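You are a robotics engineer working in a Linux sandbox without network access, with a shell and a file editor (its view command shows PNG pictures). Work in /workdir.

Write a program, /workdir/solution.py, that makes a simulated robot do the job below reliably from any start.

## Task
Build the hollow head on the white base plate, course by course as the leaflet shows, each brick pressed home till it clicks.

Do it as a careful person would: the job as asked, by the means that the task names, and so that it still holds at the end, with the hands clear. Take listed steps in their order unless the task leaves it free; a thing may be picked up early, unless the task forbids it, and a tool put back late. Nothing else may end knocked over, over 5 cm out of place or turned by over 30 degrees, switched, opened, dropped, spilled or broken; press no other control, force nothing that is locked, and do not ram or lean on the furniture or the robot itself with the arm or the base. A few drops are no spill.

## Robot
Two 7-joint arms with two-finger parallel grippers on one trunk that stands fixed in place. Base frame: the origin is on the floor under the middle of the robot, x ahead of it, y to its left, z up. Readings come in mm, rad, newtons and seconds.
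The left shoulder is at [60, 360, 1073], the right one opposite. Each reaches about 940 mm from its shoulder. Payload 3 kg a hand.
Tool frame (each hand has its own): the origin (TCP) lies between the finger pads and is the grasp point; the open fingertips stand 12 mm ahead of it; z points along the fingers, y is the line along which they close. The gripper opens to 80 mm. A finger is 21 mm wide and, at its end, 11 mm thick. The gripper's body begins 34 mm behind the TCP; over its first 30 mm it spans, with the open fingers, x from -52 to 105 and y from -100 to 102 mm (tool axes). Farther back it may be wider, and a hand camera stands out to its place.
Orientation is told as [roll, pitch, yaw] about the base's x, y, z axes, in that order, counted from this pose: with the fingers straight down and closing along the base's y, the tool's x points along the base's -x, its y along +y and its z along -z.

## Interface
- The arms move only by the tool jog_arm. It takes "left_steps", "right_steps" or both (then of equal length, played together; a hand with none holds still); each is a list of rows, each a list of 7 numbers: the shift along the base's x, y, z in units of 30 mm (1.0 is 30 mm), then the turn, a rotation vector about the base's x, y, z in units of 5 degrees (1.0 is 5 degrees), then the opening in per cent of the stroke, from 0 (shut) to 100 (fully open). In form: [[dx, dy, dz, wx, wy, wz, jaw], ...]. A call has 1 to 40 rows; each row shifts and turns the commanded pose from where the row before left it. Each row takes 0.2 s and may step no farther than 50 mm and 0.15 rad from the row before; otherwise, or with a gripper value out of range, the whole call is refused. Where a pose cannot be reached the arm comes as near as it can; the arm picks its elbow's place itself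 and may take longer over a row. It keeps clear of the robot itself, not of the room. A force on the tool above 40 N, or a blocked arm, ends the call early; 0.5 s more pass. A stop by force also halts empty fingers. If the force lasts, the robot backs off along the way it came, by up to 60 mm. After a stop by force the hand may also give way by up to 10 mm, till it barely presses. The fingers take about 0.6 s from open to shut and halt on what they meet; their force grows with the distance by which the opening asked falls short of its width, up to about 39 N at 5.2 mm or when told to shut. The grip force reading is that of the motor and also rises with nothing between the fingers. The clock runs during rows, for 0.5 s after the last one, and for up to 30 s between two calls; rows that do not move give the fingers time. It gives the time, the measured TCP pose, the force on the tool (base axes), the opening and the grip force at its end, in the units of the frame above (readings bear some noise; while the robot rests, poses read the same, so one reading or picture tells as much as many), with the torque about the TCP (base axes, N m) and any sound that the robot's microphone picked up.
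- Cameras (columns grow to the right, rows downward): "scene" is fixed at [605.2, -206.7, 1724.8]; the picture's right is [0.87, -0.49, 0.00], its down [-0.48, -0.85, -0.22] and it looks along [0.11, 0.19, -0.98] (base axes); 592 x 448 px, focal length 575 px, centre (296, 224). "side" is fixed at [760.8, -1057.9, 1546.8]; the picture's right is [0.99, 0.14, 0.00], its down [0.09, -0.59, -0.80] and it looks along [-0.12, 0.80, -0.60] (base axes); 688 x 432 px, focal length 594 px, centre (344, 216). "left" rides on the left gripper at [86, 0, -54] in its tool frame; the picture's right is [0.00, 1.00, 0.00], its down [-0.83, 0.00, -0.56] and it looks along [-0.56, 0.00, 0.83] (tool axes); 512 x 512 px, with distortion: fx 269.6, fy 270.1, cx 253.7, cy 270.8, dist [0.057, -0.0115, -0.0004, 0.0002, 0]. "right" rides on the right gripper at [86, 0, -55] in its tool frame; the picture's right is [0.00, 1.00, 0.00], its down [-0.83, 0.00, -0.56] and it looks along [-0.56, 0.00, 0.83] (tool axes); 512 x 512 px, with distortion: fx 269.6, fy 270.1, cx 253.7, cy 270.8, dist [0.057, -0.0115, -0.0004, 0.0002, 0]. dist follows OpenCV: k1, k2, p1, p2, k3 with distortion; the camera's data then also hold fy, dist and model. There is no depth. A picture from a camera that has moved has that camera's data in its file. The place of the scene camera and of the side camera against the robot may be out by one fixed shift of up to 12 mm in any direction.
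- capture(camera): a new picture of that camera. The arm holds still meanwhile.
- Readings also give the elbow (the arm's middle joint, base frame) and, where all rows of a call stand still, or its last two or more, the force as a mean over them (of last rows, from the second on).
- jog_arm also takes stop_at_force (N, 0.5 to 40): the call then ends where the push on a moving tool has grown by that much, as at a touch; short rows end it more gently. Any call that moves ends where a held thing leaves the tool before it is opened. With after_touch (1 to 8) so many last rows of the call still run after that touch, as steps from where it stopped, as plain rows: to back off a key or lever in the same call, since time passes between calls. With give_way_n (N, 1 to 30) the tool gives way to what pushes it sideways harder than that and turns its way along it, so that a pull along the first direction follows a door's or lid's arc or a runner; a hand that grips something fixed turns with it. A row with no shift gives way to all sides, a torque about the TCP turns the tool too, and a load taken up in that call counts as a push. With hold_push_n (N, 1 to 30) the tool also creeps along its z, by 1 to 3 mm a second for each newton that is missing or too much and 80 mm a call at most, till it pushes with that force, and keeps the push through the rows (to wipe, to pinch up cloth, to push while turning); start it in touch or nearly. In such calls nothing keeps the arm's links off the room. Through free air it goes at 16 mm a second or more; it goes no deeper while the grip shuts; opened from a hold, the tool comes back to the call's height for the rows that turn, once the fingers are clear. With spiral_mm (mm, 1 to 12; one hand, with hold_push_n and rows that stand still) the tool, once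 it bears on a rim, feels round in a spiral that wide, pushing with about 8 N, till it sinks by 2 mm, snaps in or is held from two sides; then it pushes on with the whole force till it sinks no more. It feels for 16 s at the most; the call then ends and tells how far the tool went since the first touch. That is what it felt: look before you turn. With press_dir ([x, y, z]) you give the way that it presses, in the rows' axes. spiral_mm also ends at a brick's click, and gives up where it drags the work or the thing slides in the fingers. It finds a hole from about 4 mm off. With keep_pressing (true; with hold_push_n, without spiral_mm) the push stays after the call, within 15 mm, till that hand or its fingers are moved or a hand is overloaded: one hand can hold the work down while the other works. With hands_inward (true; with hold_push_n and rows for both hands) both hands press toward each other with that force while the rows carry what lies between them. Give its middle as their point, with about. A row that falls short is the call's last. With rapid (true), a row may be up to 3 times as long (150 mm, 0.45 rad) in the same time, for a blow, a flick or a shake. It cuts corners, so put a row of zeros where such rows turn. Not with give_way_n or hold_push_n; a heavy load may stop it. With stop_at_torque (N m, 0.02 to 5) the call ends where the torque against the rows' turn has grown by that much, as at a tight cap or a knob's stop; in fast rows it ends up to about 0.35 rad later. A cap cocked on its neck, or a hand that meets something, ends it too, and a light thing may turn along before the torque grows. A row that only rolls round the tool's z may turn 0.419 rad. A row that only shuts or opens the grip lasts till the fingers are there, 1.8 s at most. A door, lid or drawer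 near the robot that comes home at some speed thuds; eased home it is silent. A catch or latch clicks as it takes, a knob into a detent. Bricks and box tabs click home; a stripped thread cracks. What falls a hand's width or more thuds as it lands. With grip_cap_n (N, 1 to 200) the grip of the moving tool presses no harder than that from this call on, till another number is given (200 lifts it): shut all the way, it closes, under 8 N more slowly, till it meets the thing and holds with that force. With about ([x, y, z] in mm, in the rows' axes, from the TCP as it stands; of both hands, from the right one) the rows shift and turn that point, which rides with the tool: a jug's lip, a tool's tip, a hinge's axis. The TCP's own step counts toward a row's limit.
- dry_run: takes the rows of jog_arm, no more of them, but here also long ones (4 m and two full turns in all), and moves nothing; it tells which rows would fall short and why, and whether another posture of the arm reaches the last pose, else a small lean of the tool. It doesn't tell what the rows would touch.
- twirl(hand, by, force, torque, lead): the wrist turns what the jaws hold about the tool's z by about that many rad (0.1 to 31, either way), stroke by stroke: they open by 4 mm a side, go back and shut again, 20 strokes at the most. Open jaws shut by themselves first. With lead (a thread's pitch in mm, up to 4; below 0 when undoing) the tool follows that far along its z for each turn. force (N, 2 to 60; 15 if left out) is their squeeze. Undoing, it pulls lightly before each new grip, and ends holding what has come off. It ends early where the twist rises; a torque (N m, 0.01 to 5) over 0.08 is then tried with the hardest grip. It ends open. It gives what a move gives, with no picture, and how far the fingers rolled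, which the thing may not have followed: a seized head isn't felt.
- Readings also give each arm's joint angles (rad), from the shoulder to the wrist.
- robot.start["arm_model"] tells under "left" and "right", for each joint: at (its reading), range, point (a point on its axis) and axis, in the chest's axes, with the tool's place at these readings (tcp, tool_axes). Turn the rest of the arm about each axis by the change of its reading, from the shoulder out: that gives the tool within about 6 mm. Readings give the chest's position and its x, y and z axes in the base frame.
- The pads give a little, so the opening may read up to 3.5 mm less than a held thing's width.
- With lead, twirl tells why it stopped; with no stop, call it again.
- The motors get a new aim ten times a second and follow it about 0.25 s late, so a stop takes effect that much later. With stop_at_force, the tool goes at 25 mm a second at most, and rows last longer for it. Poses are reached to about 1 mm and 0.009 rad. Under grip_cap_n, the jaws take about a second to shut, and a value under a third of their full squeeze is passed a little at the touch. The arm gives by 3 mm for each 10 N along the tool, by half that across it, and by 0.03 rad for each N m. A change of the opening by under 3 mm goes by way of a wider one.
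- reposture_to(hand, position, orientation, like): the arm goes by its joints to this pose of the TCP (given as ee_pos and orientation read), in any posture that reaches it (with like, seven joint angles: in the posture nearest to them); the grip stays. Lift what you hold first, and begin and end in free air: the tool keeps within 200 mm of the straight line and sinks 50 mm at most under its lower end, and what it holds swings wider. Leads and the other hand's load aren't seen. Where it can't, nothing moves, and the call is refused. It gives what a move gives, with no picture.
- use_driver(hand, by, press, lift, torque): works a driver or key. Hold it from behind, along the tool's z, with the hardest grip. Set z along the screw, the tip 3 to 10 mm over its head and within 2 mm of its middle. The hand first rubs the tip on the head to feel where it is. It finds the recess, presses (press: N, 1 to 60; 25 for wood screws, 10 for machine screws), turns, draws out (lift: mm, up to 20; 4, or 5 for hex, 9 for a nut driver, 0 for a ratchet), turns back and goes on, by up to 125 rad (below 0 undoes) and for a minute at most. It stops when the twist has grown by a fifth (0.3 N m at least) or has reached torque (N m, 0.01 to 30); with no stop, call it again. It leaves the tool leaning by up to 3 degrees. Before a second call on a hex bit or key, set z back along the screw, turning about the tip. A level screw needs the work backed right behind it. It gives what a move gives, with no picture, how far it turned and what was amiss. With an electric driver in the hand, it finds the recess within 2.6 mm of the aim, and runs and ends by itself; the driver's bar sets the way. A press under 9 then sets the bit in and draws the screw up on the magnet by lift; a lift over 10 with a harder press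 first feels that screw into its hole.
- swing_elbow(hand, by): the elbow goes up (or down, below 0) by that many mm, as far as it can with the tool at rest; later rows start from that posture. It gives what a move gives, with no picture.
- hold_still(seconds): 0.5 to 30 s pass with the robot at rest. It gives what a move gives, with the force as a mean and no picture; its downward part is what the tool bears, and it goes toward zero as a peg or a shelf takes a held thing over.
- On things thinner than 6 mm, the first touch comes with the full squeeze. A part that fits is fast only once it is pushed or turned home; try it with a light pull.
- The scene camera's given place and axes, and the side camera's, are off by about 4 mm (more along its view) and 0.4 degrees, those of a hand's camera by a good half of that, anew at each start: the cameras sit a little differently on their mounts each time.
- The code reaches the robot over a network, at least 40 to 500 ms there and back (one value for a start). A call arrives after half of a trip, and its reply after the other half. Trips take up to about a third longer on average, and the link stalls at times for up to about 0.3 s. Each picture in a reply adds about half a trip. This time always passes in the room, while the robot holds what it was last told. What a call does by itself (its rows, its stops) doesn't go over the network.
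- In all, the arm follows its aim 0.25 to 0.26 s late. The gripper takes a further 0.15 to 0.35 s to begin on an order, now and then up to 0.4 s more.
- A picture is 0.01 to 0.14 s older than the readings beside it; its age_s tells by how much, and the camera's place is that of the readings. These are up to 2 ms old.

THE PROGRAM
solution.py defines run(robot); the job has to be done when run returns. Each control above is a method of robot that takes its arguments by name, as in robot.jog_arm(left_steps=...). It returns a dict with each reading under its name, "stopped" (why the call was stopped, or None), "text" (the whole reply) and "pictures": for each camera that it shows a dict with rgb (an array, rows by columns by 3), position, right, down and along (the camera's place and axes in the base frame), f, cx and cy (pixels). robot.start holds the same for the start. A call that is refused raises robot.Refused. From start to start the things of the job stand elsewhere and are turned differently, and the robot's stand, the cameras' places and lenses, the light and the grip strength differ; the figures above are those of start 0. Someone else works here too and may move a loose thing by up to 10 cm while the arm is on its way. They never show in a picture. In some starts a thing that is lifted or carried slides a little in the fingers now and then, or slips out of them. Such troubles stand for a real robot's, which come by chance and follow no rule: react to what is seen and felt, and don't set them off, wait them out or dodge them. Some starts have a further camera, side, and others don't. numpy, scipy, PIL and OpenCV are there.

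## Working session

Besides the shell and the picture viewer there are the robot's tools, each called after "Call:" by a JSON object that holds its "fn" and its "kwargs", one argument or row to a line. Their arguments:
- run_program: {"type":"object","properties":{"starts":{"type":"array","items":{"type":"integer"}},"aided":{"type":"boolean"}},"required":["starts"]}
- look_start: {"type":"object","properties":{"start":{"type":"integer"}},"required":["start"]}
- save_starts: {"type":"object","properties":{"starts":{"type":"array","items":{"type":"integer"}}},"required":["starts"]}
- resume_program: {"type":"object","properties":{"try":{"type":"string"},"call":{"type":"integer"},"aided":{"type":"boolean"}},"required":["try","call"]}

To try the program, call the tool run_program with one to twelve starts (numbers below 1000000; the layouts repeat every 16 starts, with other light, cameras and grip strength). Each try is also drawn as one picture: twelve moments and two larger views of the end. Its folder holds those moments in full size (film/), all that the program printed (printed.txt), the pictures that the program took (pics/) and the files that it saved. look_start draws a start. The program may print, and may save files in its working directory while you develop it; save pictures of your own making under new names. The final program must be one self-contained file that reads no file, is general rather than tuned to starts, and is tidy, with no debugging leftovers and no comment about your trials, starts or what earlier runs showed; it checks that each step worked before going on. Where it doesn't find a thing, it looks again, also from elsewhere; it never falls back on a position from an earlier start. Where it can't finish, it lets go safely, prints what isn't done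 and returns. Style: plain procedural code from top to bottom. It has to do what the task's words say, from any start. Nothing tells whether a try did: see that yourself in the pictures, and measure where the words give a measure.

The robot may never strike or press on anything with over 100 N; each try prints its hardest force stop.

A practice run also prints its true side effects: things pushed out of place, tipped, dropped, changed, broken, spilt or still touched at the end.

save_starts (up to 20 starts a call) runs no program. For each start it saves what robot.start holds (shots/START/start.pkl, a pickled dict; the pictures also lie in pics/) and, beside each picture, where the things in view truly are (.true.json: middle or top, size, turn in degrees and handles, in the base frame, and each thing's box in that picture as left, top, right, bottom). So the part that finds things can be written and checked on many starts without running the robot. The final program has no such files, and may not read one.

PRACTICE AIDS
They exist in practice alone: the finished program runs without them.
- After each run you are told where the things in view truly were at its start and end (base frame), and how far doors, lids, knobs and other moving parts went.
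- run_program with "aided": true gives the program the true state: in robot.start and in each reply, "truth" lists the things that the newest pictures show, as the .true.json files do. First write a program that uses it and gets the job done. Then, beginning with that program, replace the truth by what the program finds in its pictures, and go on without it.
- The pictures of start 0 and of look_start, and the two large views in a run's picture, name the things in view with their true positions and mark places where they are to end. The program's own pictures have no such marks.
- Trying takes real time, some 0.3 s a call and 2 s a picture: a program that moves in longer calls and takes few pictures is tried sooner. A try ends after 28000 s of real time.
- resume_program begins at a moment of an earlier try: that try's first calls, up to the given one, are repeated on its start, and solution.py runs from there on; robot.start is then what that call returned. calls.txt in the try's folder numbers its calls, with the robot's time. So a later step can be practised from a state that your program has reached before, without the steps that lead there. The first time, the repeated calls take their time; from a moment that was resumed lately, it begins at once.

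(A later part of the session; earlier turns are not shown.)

```bash
cd /workdir/dev; cat p2_vision.py
```

```text
# ---------------------------------------------------------------- pictures

def make_view(picture):
    """A picture with its camera's pose, its lens and the maps that the searches share."""
    camera = pose(picture["position"])
    camera[:3, :3] = Rotation.from_matrix(np.c_[picture["right"], picture["down"], picture["along"]]).as_matrix()
    lens = np.r_[picture["f"], picture.get("fy", picture["f"]), picture["cx"], picture["cy"],
                 picture.get("dist", np.zeros(5))]
    rgb = np.asarray(picture["rgb"], np.float32)
    soft = np.log(cv2.GaussianBlur(rgb, (0, 0), 0.6) + 8)
    warmth = soft[..., 0] - soft[..., 2]
    counts, edges = np.histogram(warmth[soft[..., 0] > 4.2], bins=65, range=(0, 1.3))
    wood = edges[np.argmax(gaussian_filter1d(counts * (edges[:-1] - 0.2).clip(0), 4))]
    return SimpleNamespace(camera=camera, lens=lens, doubt=5.0, fingers=[],
                           rgb=rgb, warmth=warmth, light=soft[..., 0], wood=wood)


def lens_map(lens, points):
    """Pixels of points given in the camera's axes."""
    fx, fy, cx, cy, k1, k2, p1, p2, k3 = lens
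    depth = np.maximum(points[..., 2], 5.0)
    x, y = points[..., 0] / depth, points[..., 1] / depth
    r2 = np.minimum(x * x + y * y, 2.5)
    gain = 1 + r2 * (k1 + r2 * (k2 + r2 * k3)) + 2 * (p2 * x + p1 * y)
    return np.stack([cx + fx * (x * gain + p2 * r2), cy + fy * (y * gain + p1 * r2)], -1)


def project(view, points):
    return lens_map(view.lens, put(inv(view.camera), points))


def on_level(view, pixels, z):
    """Where the rays through pixels meet the level plane at height z."""
    fx, fy, cx, cy = view.lens[:4]
    matrix = np.array([[fx, 0, cx], [0, fy, cy], [0, 0, 1]])
    flat = cv2.undistortPoints(np.asarray(pixels, float).reshape(-1, 1, 2), matrix, view.lens[4:])[:, 0]
    rays = np.c_[flat, np.ones(len(flat))] @ view.camera[:3, :3].T
    return view.camera[:3, 3] + rays * ((z - view.camera[2, 3]) / np.minimum(rays[:, 2:], -1e-3))


def grain_at(view, place):
    """The size of a pixel at a place."""
    return norm(place[:3, 3] - view.camera[:3, 3]) / view.lens[0]


def sample(image, pixels, method=cv2.INTER_LINEAR):
    """The image's values at pixels, 0 outside it."""
    pixels = np.asarray(pixels, np.float32)
    values = cv2.remap(image, pixels.reshape(-1, pixels.shape[-2], 2), None, method)
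    return values.reshape(pixels.shape[:-1] + image.shape[2:])


def open_part(view, solids=(), margin=0):
    """1 for the pixels that neither these solids nor the camera's own fingers hide, else 0."""
    mask = np.ones(view.warmth.shape, np.uint8)
    for corners in list(solids) + view.fingers:
        ahead = corners[put(inv(view.camera), corners)[:, 2] > 5]
        if len(ahead):
            cv2.fillConvexPoly(mask, cv2.convexHull((project(view, ahead) * 16).round().astype(np.int32)), 0, shift=4)
    return cv2.erode(mask, np.ones((2 * margin + 1, 2 * margin + 1)), borderValue=0).astype(np.float32)


def whiteness(view):
    """About 1 on white things, 0 on wood and on dark things."""
    wood = abs(view.warmth - view.wood) < 0.15
    bright = view.light > np.median(view.light[wood]) - 0.7 if wood.any() else True
    return (((view.wood - view.warmth - 0.1) / 0.2).clip(0, 1) * bright).astype(np.float32)


def search_plate(view, heights, solids=()):
    """Rough pose of the plate, as a white rectangle on a ground that is not white, or None."""
    white, seen = whiteness(view), open_part(view, solids)
    cell = 3.0
    xs, ys, near = np.arange(100, 1000, cell), np.arange(-800, 800, cell), np.arange(-32, 33) * cell
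    stamps = []
    for yaw in np.radians(np.arange(0, 180, 4)):
        local = put(level(0, 0, 0, -yaw), grid(near, near, [0]))[:, :2]
        beyond = (abs(local) - PLATE_HALF).max(1).reshape(len(near), -1)
        inner, outer = (beyond < -1) & (beyond > -12), (beyond > 1) & (beyond < 12)
        stamps.append((yaw, (inner / inner.sum() - outer / outer.sum()).astype(np.float32)))
    best, found = 0.55, None
    for z in heights:
        pixels = project(view, grid(xs, ys, [z])).reshape(len(xs), len(ys), 2)
        top = (sample(white, pixels) - 0.5) * sample(seen, pixels)
        for yaw, stamp in stamps:
            _, score, _, (j, i) = cv2.minMaxLoc(cv2.matchTemplate(top, stamp, cv2.TM_CCORR))
            if score > best:
                best, found = score, level(xs[i + 32], ys[j + 32], z, yaw)
    return found


def search_leaflet(views, plate):
    """Pose of the middle of the leaflet's foot (x along it, y into the leaflet), or None."""
    slope = np.array([0, np.cos(LEAFLET_LEAN), np.sin(LEAFLET_LEAN)])
    across, up = np.linspace(-0.47, 0.47, 12) * LEAFLET_WIDE, np.linspace(0.08, 0.9, 6) * LEAFLET_HIGH

    def rim(margin):
        points = [(a, -margin) for a in across] + [(s * (LEAFLET_WIDE / 2 + margin), b) for s in (-1, 1) for b in up]
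        return np.array([(a, 0, -1) + b * slope for a, b in points])

    def stands(trials, points):
        cos, sin = np.cos(trials[:, :1]), np.sin(trials[:, :1])
        x, y = points[:, 0] + trials[:, 1:2], points[:, 1] + trials[:, 2:3]
        return np.stack([cos * x - sin * y, sin * x + cos * y, points[:, 2] + 0 * x], -1) + plate[:3, 3]

    maps = [(view, cv2.morphologyEx(whiteness(view), cv2.MORPH_CLOSE, np.ones((5, 5))),
             (abs(view.warmth - view.wood) < 0.25).astype(np.float32)) for view in views]
    trials = grid(np.radians(np.arange(0, 360, 5)), np.arange(-400, 401, 30), np.arange(40, 460, 15))
    for margin, step in ((16, 1.0), (10, 0.4), (6, 0.2), (5, 0.1)):
        score = np.zeros(len(trials))
        for view, white, wood in maps:
            for part in np.array_split(np.arange(len(trials)), len(trials) // 20000 + 1):
                score[part] += (sample(white, project(view, stands(trials[part], rim(-margin))))
                                * sample(wood, project(view, stands(trials[part], rim(margin))))).mean(1)
        best = trials[np.argsort(-score)[:6]]
        nearby = np.linspace(-1, 1, 7) * step
        trials = (best[:, None] + grid(nearby * 0.07, nearby * 30, nearby * 15)).reshape(-1, 3)
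    if score.max() < 0.4:
        return None
    return level(*stands(best[:1], np.array([[0, 0, -PLATE_THICK]]))[0, 0], best[0, 0])


def fit_outline(view, outline, rim, corners, middle):
    """Slides and turns a convex thing on its level till it fills an outline that lacks a rim of so many pixels.

    Its size may be out as far as the camera's distance is in doubt. Gives its pose and the misfit in pixels.
    """
    angles = np.arange(32) * np.pi / 16
    ways = np.c_[np.cos(angles), np.sin(angles)]
    reach = (outline @ ways.T).max(0) + rim
    yaws = np.radians(np.arange(0, 180, 6))
    scales = 1 + np.unique([-view.doubt, 0, view.doubt]) / norm(middle - view.camera[:3, 3])
    for spread in (6, 3, 0):
        shapes = np.array([put(level(*middle, yaw), corners * scale) for yaw in yaws for scale in scales])
        gaps = reach - (project(view, shapes) @ ways.T).max(1)
        here, *beside = project(view, middle + np.array([(0, 0, 0), (1, 0, 0), (0, 1, 0)]))
        effects = np.c_[ways @ (beside - here).T, np.ones(len(ways))]
        cures = np.linalg.lstsq(effects, gaps.T, rcond=None)[0].T
        cures[:, 2] = cures[:, 2].clip(-0.7, 0.7)
        misfits = np.sqrt(((gaps - cures @ effects.T) ** 2).mean(1))
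        best = misfits.argmin()
        middle, yaw = middle + (*cures[best, :2], 0), yaws[best // len(scales)]
        yaws = yaw + np.radians(np.linspace(-spread, spread, 9))
    return level(*middle, yaw), misfits[best]


def blobs_of(mask, size):
    """The solid patches of a mask, with gaps and lines under this size left out."""
    disc = cv2.getStructuringElement(cv2.MORPH_ELLIPSE if size > 3 else cv2.MORPH_RECT, (size, size))
    mask = binary_fill_holes(cv2.morphologyEx(mask.astype(np.uint8), cv2.MORPH_CLOSE, disc))
    mask = cv2.morphologyEx(mask.astype(np.uint8), cv2.MORPH_OPEN, np.ones((min(size, 5), min(size, 5))))
    count, labels, stats, _ = cv2.connectedComponentsWithStats(mask)
    return [labels == label for label in range(1, count) if 25 < stats[label, cv2.CC_STAT_AREA] < 30000]


def sharp_edges(view):
    soft = np.log(cv2.GaussianBlur(view.rgb, (0, 0), 0.8) + 20)
    slopes = [(125 * cv2.Sobel(soft, -1, *way)).astype(np.int16) for way in ((1, 0), (0, 1))]
    return cv2.Canny(*slopes, 60, 120, L2gradient=True) > 0


def search_bricks(view, table, solids=()):
    """The bricks that lie on bare wood in a picture.

    From close by, their sharp edges show them best, since glare and mirrored wood spoil their colours.
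    """
    seen, inside = open_part(view, solids) > 0, open_part(view, solids, 1) > 0
    wood = ((abs(view.warmth - view.wood) < 0.2) & (view.light > 3.9) & seen).astype(np.float32)
    weight = cv2.GaussianBlur(wood, (0, 0), 12) + 1e-4
    warmer = view.warmth - (cv2.GaussianBlur(view.warmth * wood, (0, 0), 12) + 1e-4 * view.wood) / weight
    lighter = view.light - (cv2.GaussianBlur(view.light * wood, (0, 0), 12) + 1e-4 * 5) / weight
    bare = (abs(view.warmth - view.wood) < 0.14) & (view.light > np.average(view.light, weights=wood + 1e-9) - 0.9)
    black = (warmer < -0.25) | ((lighter < -0.85) & (warmer < 0.25))
    yellow = (warmer > 0.27) & (lighter > -1.1)
    edged = sharp_edges(view) | (cv2.erode((yellow | (warmer < -0.25)).astype(np.uint8), np.ones((3, 3))) > 0)
    fits = []
    for mask, size, rim, coarsest in ((edged, 7, 0, CLOSE_GRAIN), (edged, 3, 0, CLOSE_GRAIN),
                                      (black, 3, 1.5, 2.6), (yellow, 3, 0.4, 2.6)):
        for blob in blobs_of(mask & seen, size):
            outline = cv2.convexHull(cv2.findNonZero(blob.astype(np.uint8)))[:, 0].astype(np.float32)
            middle, sides, _ = cv2.minAreaRect(on_level(view, outline, table + COURSE / 2)[:, :2].astype(np.float32))
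            inner, outer = (cv2.dilate(blob.astype(np.uint8), np.ones((wide, wide))) for wide in (5, 11))
            grain = grain_at(view, pose((*middle, table)))
            if (min(sides) < 9 or max(sides) > 90 or grain > coarsest or not inside[blob].all()
                    or bare[outer > inner].mean() < 0.5 or blob.sum() < 0.75 * cv2.contourArea(outline)):
                if VERB and grain < .7 and abs(outline.mean(0) - 260).max() < 50: print("reject", size, rim, sides, inside[blob].all(), bare[outer > inner].mean(), blob.sum() / cv2.contourArea(outline))  #DBG
                continue
            colour = "yellow" if yellow[blob].mean() > 0.4 * black[blob].mean() else "black"
            for length in {part.length for part in PLAN if part.colour == colour}:
                place, misfit = fit_outline(view, outline, rim, brick_corners(length), np.r_[middle, table])
                if VERB and grain < .7 and misfit < 3: print("fit", size, rim, colour, length, misfit)  #DBG
                if misfit < 1.2:
                    fits.append(SimpleNamespace(colour=colour, length=length, pose=place, grain=grain, misfit=misfit))
                    fits[-1].kind = (size, rim)  #DBG
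    bricks = []
    for fit in sorted(fits, key=lambda fit: (-fit.length * (fit.grain < CLOSE_GRAIN), fit.misfit)):
        if all(apart(fit.pose, brick.pose) > 14 for brick in bricks):
            bricks.append(fit)
    return bricks


VERB = 0  #DBG
def stray_signs(view, colour, plate, alike, unlike):
    """+1 for pixels of a brick's colour that no known thing explains, -1 for bare wood and bare plate, else 0."""
    wood = abs(view.warmth - view.wood) < 0.15
    lighter, warmer = view.light - np.median(view.light[wood]), view.warmth - view.wood
    own = (warmer > 0.27) & (lighter > -1.1) if colour == "yellow" else (lighter < -0.85) & (warmer < 0.25)
    labels = cv2.connectedComponents((own * open_part(view, alike, 2)).astype(np.uint8))[1]
    rim = labels.copy()
    rim[4:-4, 4:-4] = 0
    bare = (wood | ((open_part(view, [plate]) == 0) & (lighter > -0.55))) & ~own
    return (~np.isin(labels, rim) - bare * open_part(view, alike + unlike, 1)).astype(np.float32)


def sum_within(image, pixels):
    """The sum of an image over the convex hull of some pixels."""
    hull = cv2.convexHull(pixels.round().clip(0, min(image.shape) - 1).astype(np.int32))
    x, y, wide, high = cv2.boundingRect(hull)
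    return (cv2.fillConvexPoly(np.zeros((high, wide), np.float32), hull - (x, y), 1) * image[y:y + high, x:x + wide]).sum()


def fit_stray(views, signs, stray, gaps_of):
    """Pose of a brick that may lie anyhow, or None: it touches something and its outlines best cover the signs."""
    random = np.random.default_rng(0)
    corners, points = (shape(stray.length) - (0, 0, COURSE / 2) for shape in (brick_corners, brick_points))
    trials = random.uniform(-1, 1, (4000, 6)) * (stray.doubt, stray.doubt, 24, np.pi, 1.5, np.pi)
    trials[:, :3] += stray.pose[:3, 3] + (0, 0, 28)
    trials[::2, 3:5] *= 0.1
    for spread in np.geomspace(6, 0.3, 16):
        turns, middles = Rotation.from_euler("xyz", trials[:, 3:]).as_matrix().transpose(0, 2, 1), trials[:, None, :3]
        covers = np.mean([[sum_within(sign, pixels) for pixels in project(view, corners @ turns + middles)]
                          * (norm(trials[:, :3] - view.camera[:3, 3], axis=1) / view.lens[0]) ** 2
                          for view, sign in zip(views, signs)], 0)
        gaps = gaps_of((points @ turns + middles).reshape(-1, 3)).reshape(len(trials), -1).min(1)
        order = np.argsort(min(8 / spread, 20) * abs(gaps) - covers - 8 * turns[:, 2, 2])[:50]
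        best, cover = trials[order], covers[order[0]]
        moves = random.normal(0, spread, (12, 50, 6)) * (1, 1, 1, 0.08, 0.05, 0.05)
        trials = np.vstack([best, *(best + moves)])
    print("  stray fit", best[0, :3], np.degrees(best[0, 3:]), "cover", cover, "gap", gaps[order[0]])  #DBG
    place = pose(best[0, :3], Rotation.from_euler("xyz", best[0, 3:]).as_rotvec()) @ pose((0, 0, -COURSE / 2))
    return place if cover > 25 else None


def find_edges(view, seen, marks, ridges, reach):
    """Looks across each mark for a step down in the blue, or for a dark line where ridges says so.

    A mark is a point, a point beside it along the edge and one on the edge's dark side. Gives the pixels
    found, the directions across the edges, and which marks are in sight and which were found.
    """
    middle, along, outside = np.moveaxis(project(view, marks), 1, 0)
    along = (along - middle) / norm(along - middle, axis=1, keepdims=True)
    across = np.c_[along[:, 1], -along[:, 0]]
    across *= np.sign((across * (outside - middle)).sum(1, keepdims=True))
    steps = np.arange(-reach - 3, reach + 3.01, 0.25)
    lines = middle[:, None] + across[:, None] * steps[:, None]
    values = sum(sample(view.rgb, lines + side * along[:, None], cv2.INTER_CUBIC)[..., 2] for side in (-1, 0, 1)) / 3
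    strength = np.where(ridges[:, None], 16 * gaussian_filter1d(values, 4, order=2),
                        -4 * gaussian_filter1d(values, 3, order=1)) / (values.mean(1, keepdims=True) + 10)
    peak = strength[:, 12:-12].argmax(1) + 12
    before, top, after = (strength[np.arange(len(peak)), peak + shift] for shift in (-1, 0, 1))
    offset = steps[peak] + 0.125 * (before - after) / np.minimum(before - 2 * top + after, -1e-9)
    pixels = middle + across * offset[:, None]
    in_sight = np.minimum(sample(seen, middle), sample(seen, pixels)) > 0.99
    return pixels, across, in_sight, in_sight & (top > np.maximum(before, after)) & (top > 0.02)


def plate_marks(eye):
    """Marks on the plate's four sides (kinds 0 to 3) and on the shaded flanks of its studs (kind 4)."""
    marks, kinds = [], []
    for kind, (axis, side) in enumerate(itertools.product((0, 1), (-1, 1))):
        along, out = np.eye(3)[axis], side * np.eye(3)[1 - axis]
        for length in np.arange(2 - PLATE_HALF[axis], PLATE_HALF[axis] - 1, 2):
            point = length * along + PLATE_HALF[1 - axis] * out
            marks.append((point, point + 0.1 * along, point + 0.1 * out))
            kinds.append(kind)
    for stud in grid(np.arange(-6.5, 7) * PITCH, np.arange(-5.5, 6) * PITCH, [STUD / 2]):
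        for angle in np.arctan2(eye[1] - stud[1], eye[0] - stud[0]) + np.radians((-50, 0, 50)):
            out = np.array([np.cos(angle), np.sin(angle), 0])
            point = stud + STUD_RADIUS * out
            marks.append((point, point + 0.1 * np.array([-out[1], out[0], 0]), point + 0.1 * out))
            kinds.append(4)
    return np.array(marks), np.array(kinds)


def fit_plate(view, start, slack, built=(), solids=(), reaches=(14, 6, 2.5, 1.5)):
    """Exact pose of the plate and the edges that gave it, or None.

    slack tells how far each freedom is in doubt, reaches how many pixels off the edges are sought, pass by pass.
    """
    change = np.zeros(6)
    for reach in reaches:
        place = start @ twist(change)
        marks, kinds = plate_marks(put(inv(place), view.camera[:3, 3]))
        seen = open_part(view, built_solids(built, place) + list(solids), 5)
        pixels, across, in_sight, found = find_edges(view, seen, put(place, marks), kinds == 4, reach)
        found &= (kinds < 4) | (reach < 2)
        if found.sum() < 30:
            return None

        def misfit(trial):
            gaps = ((project(view, put(start @ twist(trial), marks[:, 0])) - pixels) * across).sum(1)
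            return np.r_[gaps[found], 0.3 * trial / slack]

        change = least_squares(misfit, change, loss="cauchy", f_scale=max(0.25, reach / 6), x_scale=slack).x
    good = found.copy()
    good[found] = abs(misfit(change)[:-6]) < 0.8
    shares = [good[kinds == kind].sum() / max(in_sight[kinds == kind].sum(), 12) for kind in range(5)]
    print("   plate", change[:3], change[3:] * 1e3, np.array(shares), good.sum(), misfit(change)[:-6][good[found]].std().round(2))  #DBG
    if sorted(shares[:4])[1] < 0.4 or shares[4] < 0.3:
        return None
    return SimpleNamespace(pose=start @ twist(change), points=marks[good, 0], pixels=pixels[good],
                           across=across[good], studs=kinds[good] == 4)


def near_end(view, place, length):
    """How far along itself a held brick lies from a pose, by the lower edge of its near end, or NaN."""
    shifts = np.arange(3.5, -3.5, -0.04)
    points = grid(shifts - brick_half(length)[0], np.linspace(-5, 5, 21), [0]).reshape(len(shifts), -1, 3)
    colours = np.median(sample(view.rgb, project(view, put(place, points)), cv2.INTER_CUBIC), axis=1)
    light = (colours.clip(0) / colours.max()) ** GAMMA
    slope = norm(gaussian_filter1d(light, 8, axis=0, order=1, mode="nearest"), axis=1) / 0.04
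    peaks = find_peaks(slope, height=max(0.5 * slope.max(), 0.15))[0]
    return shifts[peaks[0]] if len(peaks) else np.nan
```

```bash
cd /workdir/dev; cat p3_motion.py; cat p4_find.py
```

```text
# ---------------------------------------------------------------- room for the hands

def box_gaps(points, place, half, high):
    """Distances of points from a box that reaches from far below a pose up to a height over it; below 0 inside it."""
    local = put(inv(place), points)
    beyond = np.c_[abs(local[:, :2]) - half, local[:, 2] - high]
    return norm(beyond.clip(0), axis=1) + np.minimum(beyond.max(1), 0)


def thing_gaps(job, points, but=None):
    """Distances of points from the plate, the model and the loose bricks."""
    bricks = [(brick.pose, brick.length) for brick in job.loose if brick is not but]
    bricks += [(job.plate @ seat_of(part), part.length) for part in job.built]
    return np.min([box_gaps(points, job.plate, PLATE_HALF, STUD)]
                  + [box_gaps(points, place, brick_half(length), COURSE + STUD) for place, length in bricks], 0)


def solid_gaps(job, points, but=None):
    """Distances of points from the table and the things on it."""
    return np.minimum(thing_gaps(job, points, but), points[:, 2] - job.table)


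def leaflet_gap(job, points):
    if job.leaflet is None:
        return np.inf
    x, y, z = put(inv(job.leaflet), points).T
    sin, cos = np.sin(LEAFLET_LEAN), np.cos(LEAFLET_LEAN)
    return np.max([abs(x) - LEAFLET_WIDE / 2, z * cos - y * sin, z - LEAFLET_HIGH * sin, y - LEAFLET_HIGH], 0).min()


def bearing(job, hand, place):
    """The direction from the shoulder to a place."""
    x, y = place[:2, 3] - job.shoulder[hand][:2]
    return np.arctan2(y, x)


def wrist_turn(job, hand, place):
    """How far the last joint is from the middle of its range."""
    return wrapped(yaw_of(place) - bearing(job, hand, place) - WRIST_MIDDLE[hand])


def leeway(job, hand, place):
    """How far a hand's pose is from the limits of the arm and from the leaflet; below 0 where it won't do."""
    shoulder = job.shoulder[hand]
    inward = put(inv(place), shoulder)[:2]
    wrist = put(place, (*inward * WRIST_ASIDE / norm(inward), WRIST_BACK))
    stretch = norm(wrist - shoulder)
    arm = np.vstack([put(place, grid([0], [0], (130, WRIST_BACK))), np.linspace(wrist, shoulder, 8)])
    return min(ARM_LONG - stretch, stretch - ARM_SHORT, 100 * (WRIST_PLAY - abs(wrist_turn(job, hand, place))),
               leaflet_gap(job, put(place, HAND_BODY)) - 10, leaflet_gap(job, arm) - 80)


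def seat_leeway(job, hand, plate):
    """The least leeway of a hand over the seats that are still empty, with the plate at this pose."""
    return min(max(min(leeway(job, hand, plate @ seat_of(part) @ level(0, 0, height, turn))
                       for height in (LOW_GRIP, CRUISE - part.course * COURSE)) for turn in (0, np.pi))
               for part in PLAN[len(job.built):])


def finger_room(job, place, opening, but):
    """How near a hand comes to the table and to the things on it, on its way down to a pose."""
    xs, inner = np.linspace(-10.5, 10.5, 5), opening / 2
    tip = grid(xs, inner + np.array([0, 5.5, 11]), (-FINGERTIP, -4, 4))
    shank = grid(xs, inner + np.array([11, 19, 27]), (8, 18, 28))
    points = put(place, np.vstack([tip, shank, tip * (1, -1, 1), shank * (1, -1, 1), HAND_BODY]))
    return solid_gaps(job, points, but).min()


# ---------------------------------------------------------------- moving

def tool(job, hand):
    """A hand's measured pose."""
    return pose(job.reading[hand + "_ee_pos"], Rotation.from_euler("xyz", job.reading[hand + "_orientation"]).as_rotvec())


def force(job, hand):
    return np.array(job.reading.get(hand + "_mean force", job.reading[hand + "_ft_force"]))


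def jog(job, hand, steps, rests=0, **options):
    """Plays steps of shift and turn, then rests for some rows; tells whether nothing stopped them."""
    jaw = 100 * job.opening[hand] / STROKE
    for step in steps:
        job.aim[hand] = pose(job.aim[hand][:3, 3] + step[:3], turn_of(pose(turn=step[3:]) @ job.aim[hand]))
    rows = [[*step[:3] / 30, *np.degrees(step[3:]) / 5, jaw] for step in list(steps) + [np.zeros(6)] * rests]
    for first in range(0, len(rows), 40):
        job.reading = job.robot.jog_arm(**{hand + "_steps": np.array(rows[first:first + 40]).tolist()}, **options)
        job.clicks += "click" in str(job.reading.get("heard"))
        if job.reading["stopped"] or job.reading.get("heard"): print("   !", job.reading["stopped"], job.reading.get("heard"))  #DBG
        if job.reading["stopped"] or "out of reach" in job.reading["text"]:
            if not job.reading["stopped"]: print("   ! reach", re.findall("out of reach.*", job.reading["text"])[0][:200])  #DBG
            job.aim[hand] = tool(job, hand)
            return not job.reading["stopped"]
    return True


def step_between(start, goal):
    return np.r_[goal[:3, 3] - start[:3, 3], turn_of(goal @ inv(start))]


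def way_between(job, hand, start, goal, stride=40.0):
    """Poses on the straight way to a goal, turned the way round that the wrist allows."""
    ends = np.array([np.r_[place[:3, 3], bearing(job, hand, place) + WRIST_MIDDLE[hand] + wrist_turn(job, hand, place),
                           turn_of(level(0, 0, 0, -yaw_of(place)) @ place)] for place in (start, goal)])
    change = ends[1] - ends[0]
    count = int(max(norm(change[:3]) / stride, norm(change[3:]) / 0.135)) + 1
    return [level(*state[:4]) @ pose(turn=state[4:]) for state in np.linspace(*ends, count + 1)[1:]]


def follow(job, hand, poses, rests=0, **options):
    """Moves through poses; tells whether the hand arrived.

    Steps count from the commanded pose, which the hand may have missed by some millimetres.
    """
    steps = [step_between(*pair) for pair in zip([job.aim[hand]] + poses, poses)]
    free = jog(job, hand, steps, rests, **options)
    left = step_between(tool(job, hand), poses[-1])
    if free: LEFT.append(left)  #DBG
    if free and (norm(left[:3]) > 4 or norm(left[3:]) > 0.03): print("   short", left)  #DBG
    if norm(left[:3]) > 10 or norm(left[3:]) > 0.08:
        job.aim[hand] = tool(job, hand)
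        return False
    return free


def lift(job, hand):
    """Goes straight up till the hand is clear of the model."""
    here = tool(job, hand)
    follow(job, hand, way_between(job, hand, here, raised(here, max(job.table + CRUISE - here[2, 3], 0)), 20))


def feel_to(job, hand, goal):
    """Goes slowly to a goal and stops at a touch; tells whether it arrived."""
    return follow(job, hand, way_between(job, hand, tool(job, hand), goal, 5), stop_at_force=6)


def travel(job, hand, goal):
    """Goes to a goal over the model and round the leaflet, and comes to rest; tells whether it arrived."""
    here = tool(job, hand)
    start, end = (raised(place, max(job.table + CRUISE - place[2, 3], 0)) for place in (here, goal))
    needed = min(0, leeway(job, hand, start), leeway(job, hand, end)) - 2
    away = -job.leaflet[:3, 1] if job.leaflet is not None else np.zeros(3)
    for back, up, inward in sorted(itertools.product((0, 70, 150), (0, 110, 230), (0, 100)), key=sum):
        corners = [start]
        for place in (start, end) if back + up + inward else ():
            outward = level(0, 0, 0, bearing(job, hand, place))[:3, 0]
            height = max(job.table + CRUISE + up - place[2, 3], 0)
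            corners.append(pose(back * away - inward * outward + (0, 0, height)) @ place)
        corners.append(end)
        legs = [way_between(job, hand, *pair) for pair in zip(corners, corners[1:])]
        if all(leeway(job, hand, place) > needed for leg in legs for place in leg):
            if len(legs) > 1: print("   detour", back, up, inward)  #DBG
            if start[2, 3] - here[2, 3] > 3:
                legs.insert(0, way_between(job, hand, here, start, 20))
            if end[2, 3] - goal[2, 3] > 3:
                legs.append(way_between(job, hand, end, goal, 20))
            return follow(job, hand, [place for leg in legs for place in leg + leg[-1:]], 1)
    print("   no way", goal[:3, 3], needed)  #DBG
    return False


def settle(job, hand, goal, within):
    """Nudges the hand till it stands on a goal, which the arm alone reaches to about a millimetre."""
    for count in range(14):
        left = step_between(tool(job, hand), goal)
        if norm(left[:2]) < within + 0.02 * count and abs(left[2]) < 0.6 and norm(left[3:]) < 0.007:
            break
        if not jog(job, hand, [0.7 * left], 1):
            break
    print("   settled", count, left[:3], left[3:] * 1e3)  #DBG


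def set_jaws(job, hand, opening):
    job.opening[hand] = opening
    jog(job, hand, [], 3)
    return job.reading[hand + "_opening"]


def park(job, hand):
    """Takes an arm up beside its shoulder, out of the other's way and out of the scene camera's view."""
    for swing in np.array([0.45, 0.8, 1.2]) * (1 if hand == "left" else -1):
        goal = pose(job.shoulder[hand] + (310 * np.cos(swing), 310 * np.sin(swing), 40))
        if job.plate is None or apart(goal, job.plate) > 330:
            break
    for _ in range(4):
        if norm(step_between(tool(job, hand), goal)[:3]) < 25:
            return
        if travel(job, hand, goal) and job.reading[hand + "_elbow"][2] < job.shoulder[hand][2] + 262:
            print("   elbow", job.reading[hand + "_elbow"], job.reading[hand + "_joint angles"])  #DBG
            job.reading = job.robot.swing_elbow(hand=hand, by=300)
            print("   elbow", job.reading[hand + "_elbow"], job.reading[hand + "_joint angles"], step_between(tool(job, hand), job.aim[hand]), job.reading["text"][-200:])  #DBG
    raise Trouble(f"the {hand} arm could not be moved out of the way")


def press(job, hand, most):
    """Pushes down by steps till a click or till this force, and eases off again; tells whether it clicked.

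    An arm under load creeps away from its shoulder and tips, so the steps lean against that.
    """
    clicks, start = job.clicks, tool(job, hand)
    outward = level(0, 0, 0, bearing(job, hand, start))[:2, 0]
    gone = np.zeros(6)
    first = felt = force(job, hand)
    while job.clicks == clicks and felt[2] < most - 1.2 and gone[2] > -28:
        depth = min(4.0, 0.8 * GIVE * (most - felt[2]))
        lean = -depth * outward * (0.3 if felt[2] > 1.2 else 0.15)
        step = np.r_[lean + 0.15 * felt[:2], -depth, step_between(tool(job, hand), start)[3:]]
        free = jog(job, hand, [step / 2] * 2, 3)
        gone, felt = gone + step, force(job, hand)
        print("    press", gone[:3], put(inv(job.goal), tool(job, hand)[:3, 3]), step_between(job.goal, tool(job, hand))[3:] * 1e3, felt)  #DBG
        if not free:
            return job.clicks > clicks
    back = gone * (start[2, 3] - tool(job, hand)[2, 3] + gone[2] - GIVE * first[2]) / min(gone[2], -1)
    jog(job, hand, [-back / 3] * 3, 3)
    if force(job, hand)[2] > 1.5:
        jog(job, hand, [np.array([0, 0, GIVE * force(job, hand)[2], 0, 0, 0])], 2)
    print("    eased", put(inv(job.goal), tool(job, hand)[:3, 3]), force(job, hand))  #DBG
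    return job.clicks > clicks


# ---------------------------------------------------------------- finding things

def look(job, camera):
    view = make_view(job.robot.capture(camera=camera)["pictures"][camera])
    if camera in HANDS:
        place = tool(job, camera)
        view.fingers = [put(place, solid) for solid in finger_solids(job.reading[camera + "_opening"])]
        if camera == job.hand and job.mount is not None:
            view.camera, view.lens, view.doubt = place @ job.mount, job.lens, 0.0
    else:
        view.camera = pose(job.shifts.get(camera, (0, 0, 0))) @ view.camera
    return view


def fixed_cameras(job):
    return [camera for camera in ("scene", "side") if camera in job.robot.start["pictures"]]


def note_bricks(job, view):
    """Brings the list of loose bricks up to date with a picture."""
    solids = [plate_solid(job.plate), leaflet_solid(job.leaflet)] + built_solids(job.built, job.plate)
    seen = [brick for brick in search_bricks(view, job.table, solids) if apart(brick.pose, job.plate) < 600]
    clear = open_part(view, solids, 4)
    for old in list(job.loose):
        again = [brick for brick in seen
                 if brick.colour == old.colour and apart(brick.pose, old.pose) < 10 + 4 * max(old.grain, brick.grain)]
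        grain = grain_at(view, old.pose)
        if again and grain > max(old.grain, CLOSE_GRAIN):
            seen = [brick for brick in seen if brick is not again[0]]
        elif again or (grain < CLOSE_GRAIN and sample(clear, project(view, put(old.pose, brick_corners(old.length)))).all()):
            job.loose = [brick for brick in job.loose if brick is not old]
    job.loose += seen


def note_room(job, views):
    """Finds the leaflet in the fixed cameras' pictures, once the plate has shown how far each of them is out."""
    for camera, view in views.items():
        plate = search_plate(view, [job.plate[2, 3]])
        if plate is not None and apart(plate, job.plate) < 35:
            shift = job.plate[:3, 3] - plate[:3, 3]
            job.shifts[camera] = job.shifts.get(camera, 0) + shift
            view.camera = pose(shift) @ view.camera
    job.leaflet = search_leaflet(list(views.values()), job.plate)
    if job.leaflet is None:
        raise Trouble("the leaflet was not found")
    print("leaflet", job.leaflet[:3, 3], np.degrees(yaw_of(job.leaflet)).round(1), job.shifts)  #DBG


def set_plate(job, plate):
    """Takes a new pose of the plate, which looks the same half a turn round."""
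    if job.plate is not None and abs(wrapped(yaw_of(plate) - yaw_of(job.plate))) > np.pi / 2:
        plate = plate @ level(0, 0, 0, np.pi)
    job.plate, job.table = plate, plate[2, 3] - PLATE_THICK


def view_pose(job, ahead, height, yaw, tilt=0.0, aside=0.0):
    """A pose of the builder from which its camera sees the plate."""
    return level(*job.plate[:3, 3], yaw) @ pose(turn=(0, tilt, 0)) @ pose((ahead, aside, height))


def search_from(job, height, heights):
    """Looks for the plate with the builder's camera from well above where it was; gives the picture or None."""
    for turn in (0, 1.2, -1.2):
        place = view_pose(job, 10, height, bearing(job, job.hand, job.plate) + turn)
        if leeway(job, job.hand, place) > 0 and reach_with(job, job.hand, place):
            view = look(job, job.hand)
            plate = search_plate(view, heights)
            print("search plate", None if plate is None else (plate[:3, 3], np.degrees(yaw_of(plate))))  #DBG
            if plate is not None:
                set_plate(job, plate)
                return view
    return None


def adjust_camera(job, shots, mount, lens):
    """Fits the camera's place on the hand, its lens and the plate's pose to all pictures of the plate so far."""
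    slack = np.r_[[3] * 3, [0.008] * 3, 0.015, 3, 3, [30] * 3, 0.3, 0.3, 0.3]

    def unpack(change):
        return (mount @ twist(change[:6]), lens + np.r_[lens[:2] * change[6], change[7:9], np.zeros(5)],
                job.plate @ level(*change[9:13]))

    def misfit(change):
        new_mount, new_lens, plate = unpack(change)
        gaps = [((lens_map(new_lens, put(inv(place @ new_mount) @ plate, edges.points)) - edges.pixels)
                 * edges.across).sum(1) + np.where(edges.studs, *change[13:]) for place, edges in shots]
        return np.concatenate(gaps + [2 * change / slack])

    fit = least_squares(misfit, np.zeros(len(slack)), x_scale=slack)
    job.mount, job.lens, plate = unpack(fit.x)
    set_plate(job, plate)
    print("  adjust", fit.x[:3], fit.x[3:6] * 1e3, fit.x[6] * 100, fit.x[7:9], fit.x[13:], plate[:3, 3], np.degrees(yaw_of(plate)).round(2), fit.fun.std().round(3))  #DBG
    return fit.fun.std()


def calibrate(job):
    """Looks at the plate from several sides with the builder's camera; tells whether the pictures agree."""
    job.mount = None
    view = search_from(job, 150, job.plate[2, 3] + np.arange(-30, 31, 5))
    if view is None:
        return False
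    mount, lens = inv(tool(job, job.hand)) @ view.camera, view.lens
    shots, facing = [], bearing(job, job.hand, job.plate)
    for ahead, height, turn, tilt in ((30, 110, 0, 0), (20, 80, 0, -20), (50, 72, -40, 0), (0, 35, -80, 0), (20, 80, -80, 20),
                                      (20, 80, 0, 20), (0, 35, 20, 0), (50, 72, 80, 0), (20, 80, 80, -20)):
        place = view_pose(job, ahead, height, facing + np.radians(turn), np.radians(tilt))
        if leeway(job, job.hand, place) < 0 or not travel(job, job.hand, place):
            continue
        view = look(job, job.hand)
        edges = fit_plate(view, job.plate, np.array([5, 5, 5, 0.02, 0.02, 0.1]), solids=[leaflet_solid(job.leaflet)])
        if edges is None:
            continue
        shots.append((tool(job, job.hand), edges))
        if adjust_camera(job, shots, mount, lens) > 0.8:
            return False
    return len(shots) >= 4


def survey(job):
    """Finds the plate, the leaflet and the bricks, chooses the builder and calibrates its camera."""
    for _ in range(3):
        for hand in HANDS:
            park(job, hand)
        views = {camera: look(job, camera) for camera in fixed_cameras(job)}
        for view in itertools.chain(views.values(), (look(job, hand) for hand in HANDS)):
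            plate = search_plate(view, job.shoulder["left"][2] - np.arange(180, 480, 25))
            if plate is not None:
                break
        else:
            continue
        set_plate(job, plate)
        job.hand = max(HANDS, key=lambda hand: min(seat_leeway(job, hand, plate), 60)
                       - norm(plate[:2, 3] - job.shoulder[hand][:2]) / 100)
        if search_from(job, 310, plate[2, 3] + np.arange(-60, 61, 10)) is None:
            continue
        note_room(job, views)
        if calibrate(job):
            note_room(job, views)
            if job.plate[:3, 1] @ job.leaflet[:3, 1] < 0:
                job.plate = job.plate @ level(0, 0, 0, np.pi)
            note_bricks(job, views["scene"])
            places = np.vstack([plate_solid(job.plate)] + [brick.pose[:3, 3] for brick in job.loose])
            job.ground = cv2.convexHull(places[:, :2].astype(np.float32))[:, 0]
            return
    raise Trouble("the base plate was not found")


def listed(job, part):
    """The loose bricks of a part's kind, those near the plate first."""
    bricks = [brick for brick in job.loose if (brick.colour, brick.length) == (part.colour, part.length)]
    return sorted(bricks, key=lambda brick: apart(brick.pose, job.plate))


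def inspect(job, brick, hand, above):
    """Looks at a listed brick from close by, from more sides if need be; gives it as it really lies, or None."""
    job.loose = [other for other in job.loose if other is not brick]
    for turn in (0, 1, -1):
        place = brick.pose @ level(0, 0, 0, turn) @ inv(brick.pose) @ above
        if leeway(job, hand, place) > 0 and reach_with(job, hand, place):
            note_bricks(job, look(job, hand))
            for other in job.loose:
                if other.grain < CLOSE_GRAIN and apart(other.pose, brick.pose) < 20:
                    print("  seen", other.colour, other.length, other.pose[:2, 3], np.degrees(yaw_of(other.pose)).round(1), round(other.misfit, 2))  #DBG
                    return other
            print("   not there")  #DBG
    return None


def note_stray(job, kind, place, doubt):
    """Notes that a brick of some kind may lie anyhow, within so far from a place."""
    job.loose = [brick for brick in job.loose if brick is not kind]
    job.strays.append(SimpleNamespace(colour=kind.colour, length=kind.length, grain=CLOSE_GRAIN, doubt=doubt,
                                      pose=level(*place[:2, 3], job.table)))


def look_round(job, spot):
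    """Pictures of a spot from several sides, by the builder as far as it can."""
    views = []
    for hand, aheads in itertools.product(by_preference(job), ((-40, 30), (30, 90), (90, -40))):
        job.opening[hand] = STROKE
        for count, turn in enumerate(np.linspace(-2.7, 2.7, 7)):
            place = level(*spot[:3, 3], bearing(job, hand, spot) + turn) @ pose((aheads[count % 2], 0, 95))
            eye = place @ pose((-86, 0, 0))
            if (len(views) < (7 if hand == job.hand else 4) and all(apart(eye, view.camera) > 50 for view in views)
                    and leeway(job, hand, place) > 0 and reach_with(job, hand, place)):
                views.append(look(job, hand))
                if hand == job.hand and apart(spot, job.plate) < 140:
                    refit_plate(job, views[-1])
                note_bricks(job, views[-1])
    return views


def locate(job, stray):
    """The pose of a stray brick, or None."""
    known = list(job.loose)
    views = look_round(job, stray.pose)
    job.loose = [brick for brick in job.loose if apart(brick.pose, stray.pose) > stray.doubt
                 or any(apart(brick.pose, old.pose) < 12 for old in known)]
    solids = list(zip(job.built, built_solids(job.built, job.plate)))
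    solids += [(brick, put(brick.pose, brick_corners(brick.length))) for brick in job.loose]
    alike = [solid for brick, solid in solids if brick.colour == stray.colour] + [leaflet_solid(job.leaflet)]
    unlike = [solid for brick, solid in solids if brick.colour != stray.colour]
    signs = [stray_signs(view, stray.colour, plate_solid(job.plate), alike, unlike) for view in views]
    STRAY(job, stray, views)  #DBG
    return fit_stray(views, signs, stray, lambda points: solid_gaps(job, points)) if views else None


def search(job, part):
    """Looks for a brick with the fixed cameras, then with the hands' at others of its colour and round the plate."""
    for hand in HANDS:
        park(job, hand)
    for camera in fixed_cameras(job):
        note_bricks(job, look(job, camera))
    alike = sorted((brick for brick in job.loose if brick.colour == part.colour), key=lambda brick: -brick.grain)
    front = level(*job.plate[:3, 3], yaw_of(job.leaflet))
    spots = [(brick.pose, 100) for brick in alike]
    spots += [(front @ pose((x, y, 0)), 150)
              for x, y in ((0, 0), (-170, 0), (-320, 0), (-240, 140), (0, 130), (240, 140), (320, 0), (170, 0))]
    for spot, height in spots:
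        if listed(job, part):
            return
        for back, hand in itertools.product((0, 70, 140), by_preference(job)):
            place = level(*spot[:3, 3], bearing(job, hand, spot)) @ pose((-back, 0, height))
            if leeway(job, hand, place) > 0 and reach_with(job, hand, place):
                note_bricks(job, look(job, hand))
                break
    if not listed(job, part):
        note_stray(job, part, job.plate, 110)


def by_preference(job):
    return sorted(HANDS, key=lambda hand: hand != job.hand)


def reach_with(job, hand, goal):
    """Travels with one hand, once the other is out of the way."""
    park(job, HANDS[1 - HANDS.index(hand)])
    return travel(job, hand, goal)
```

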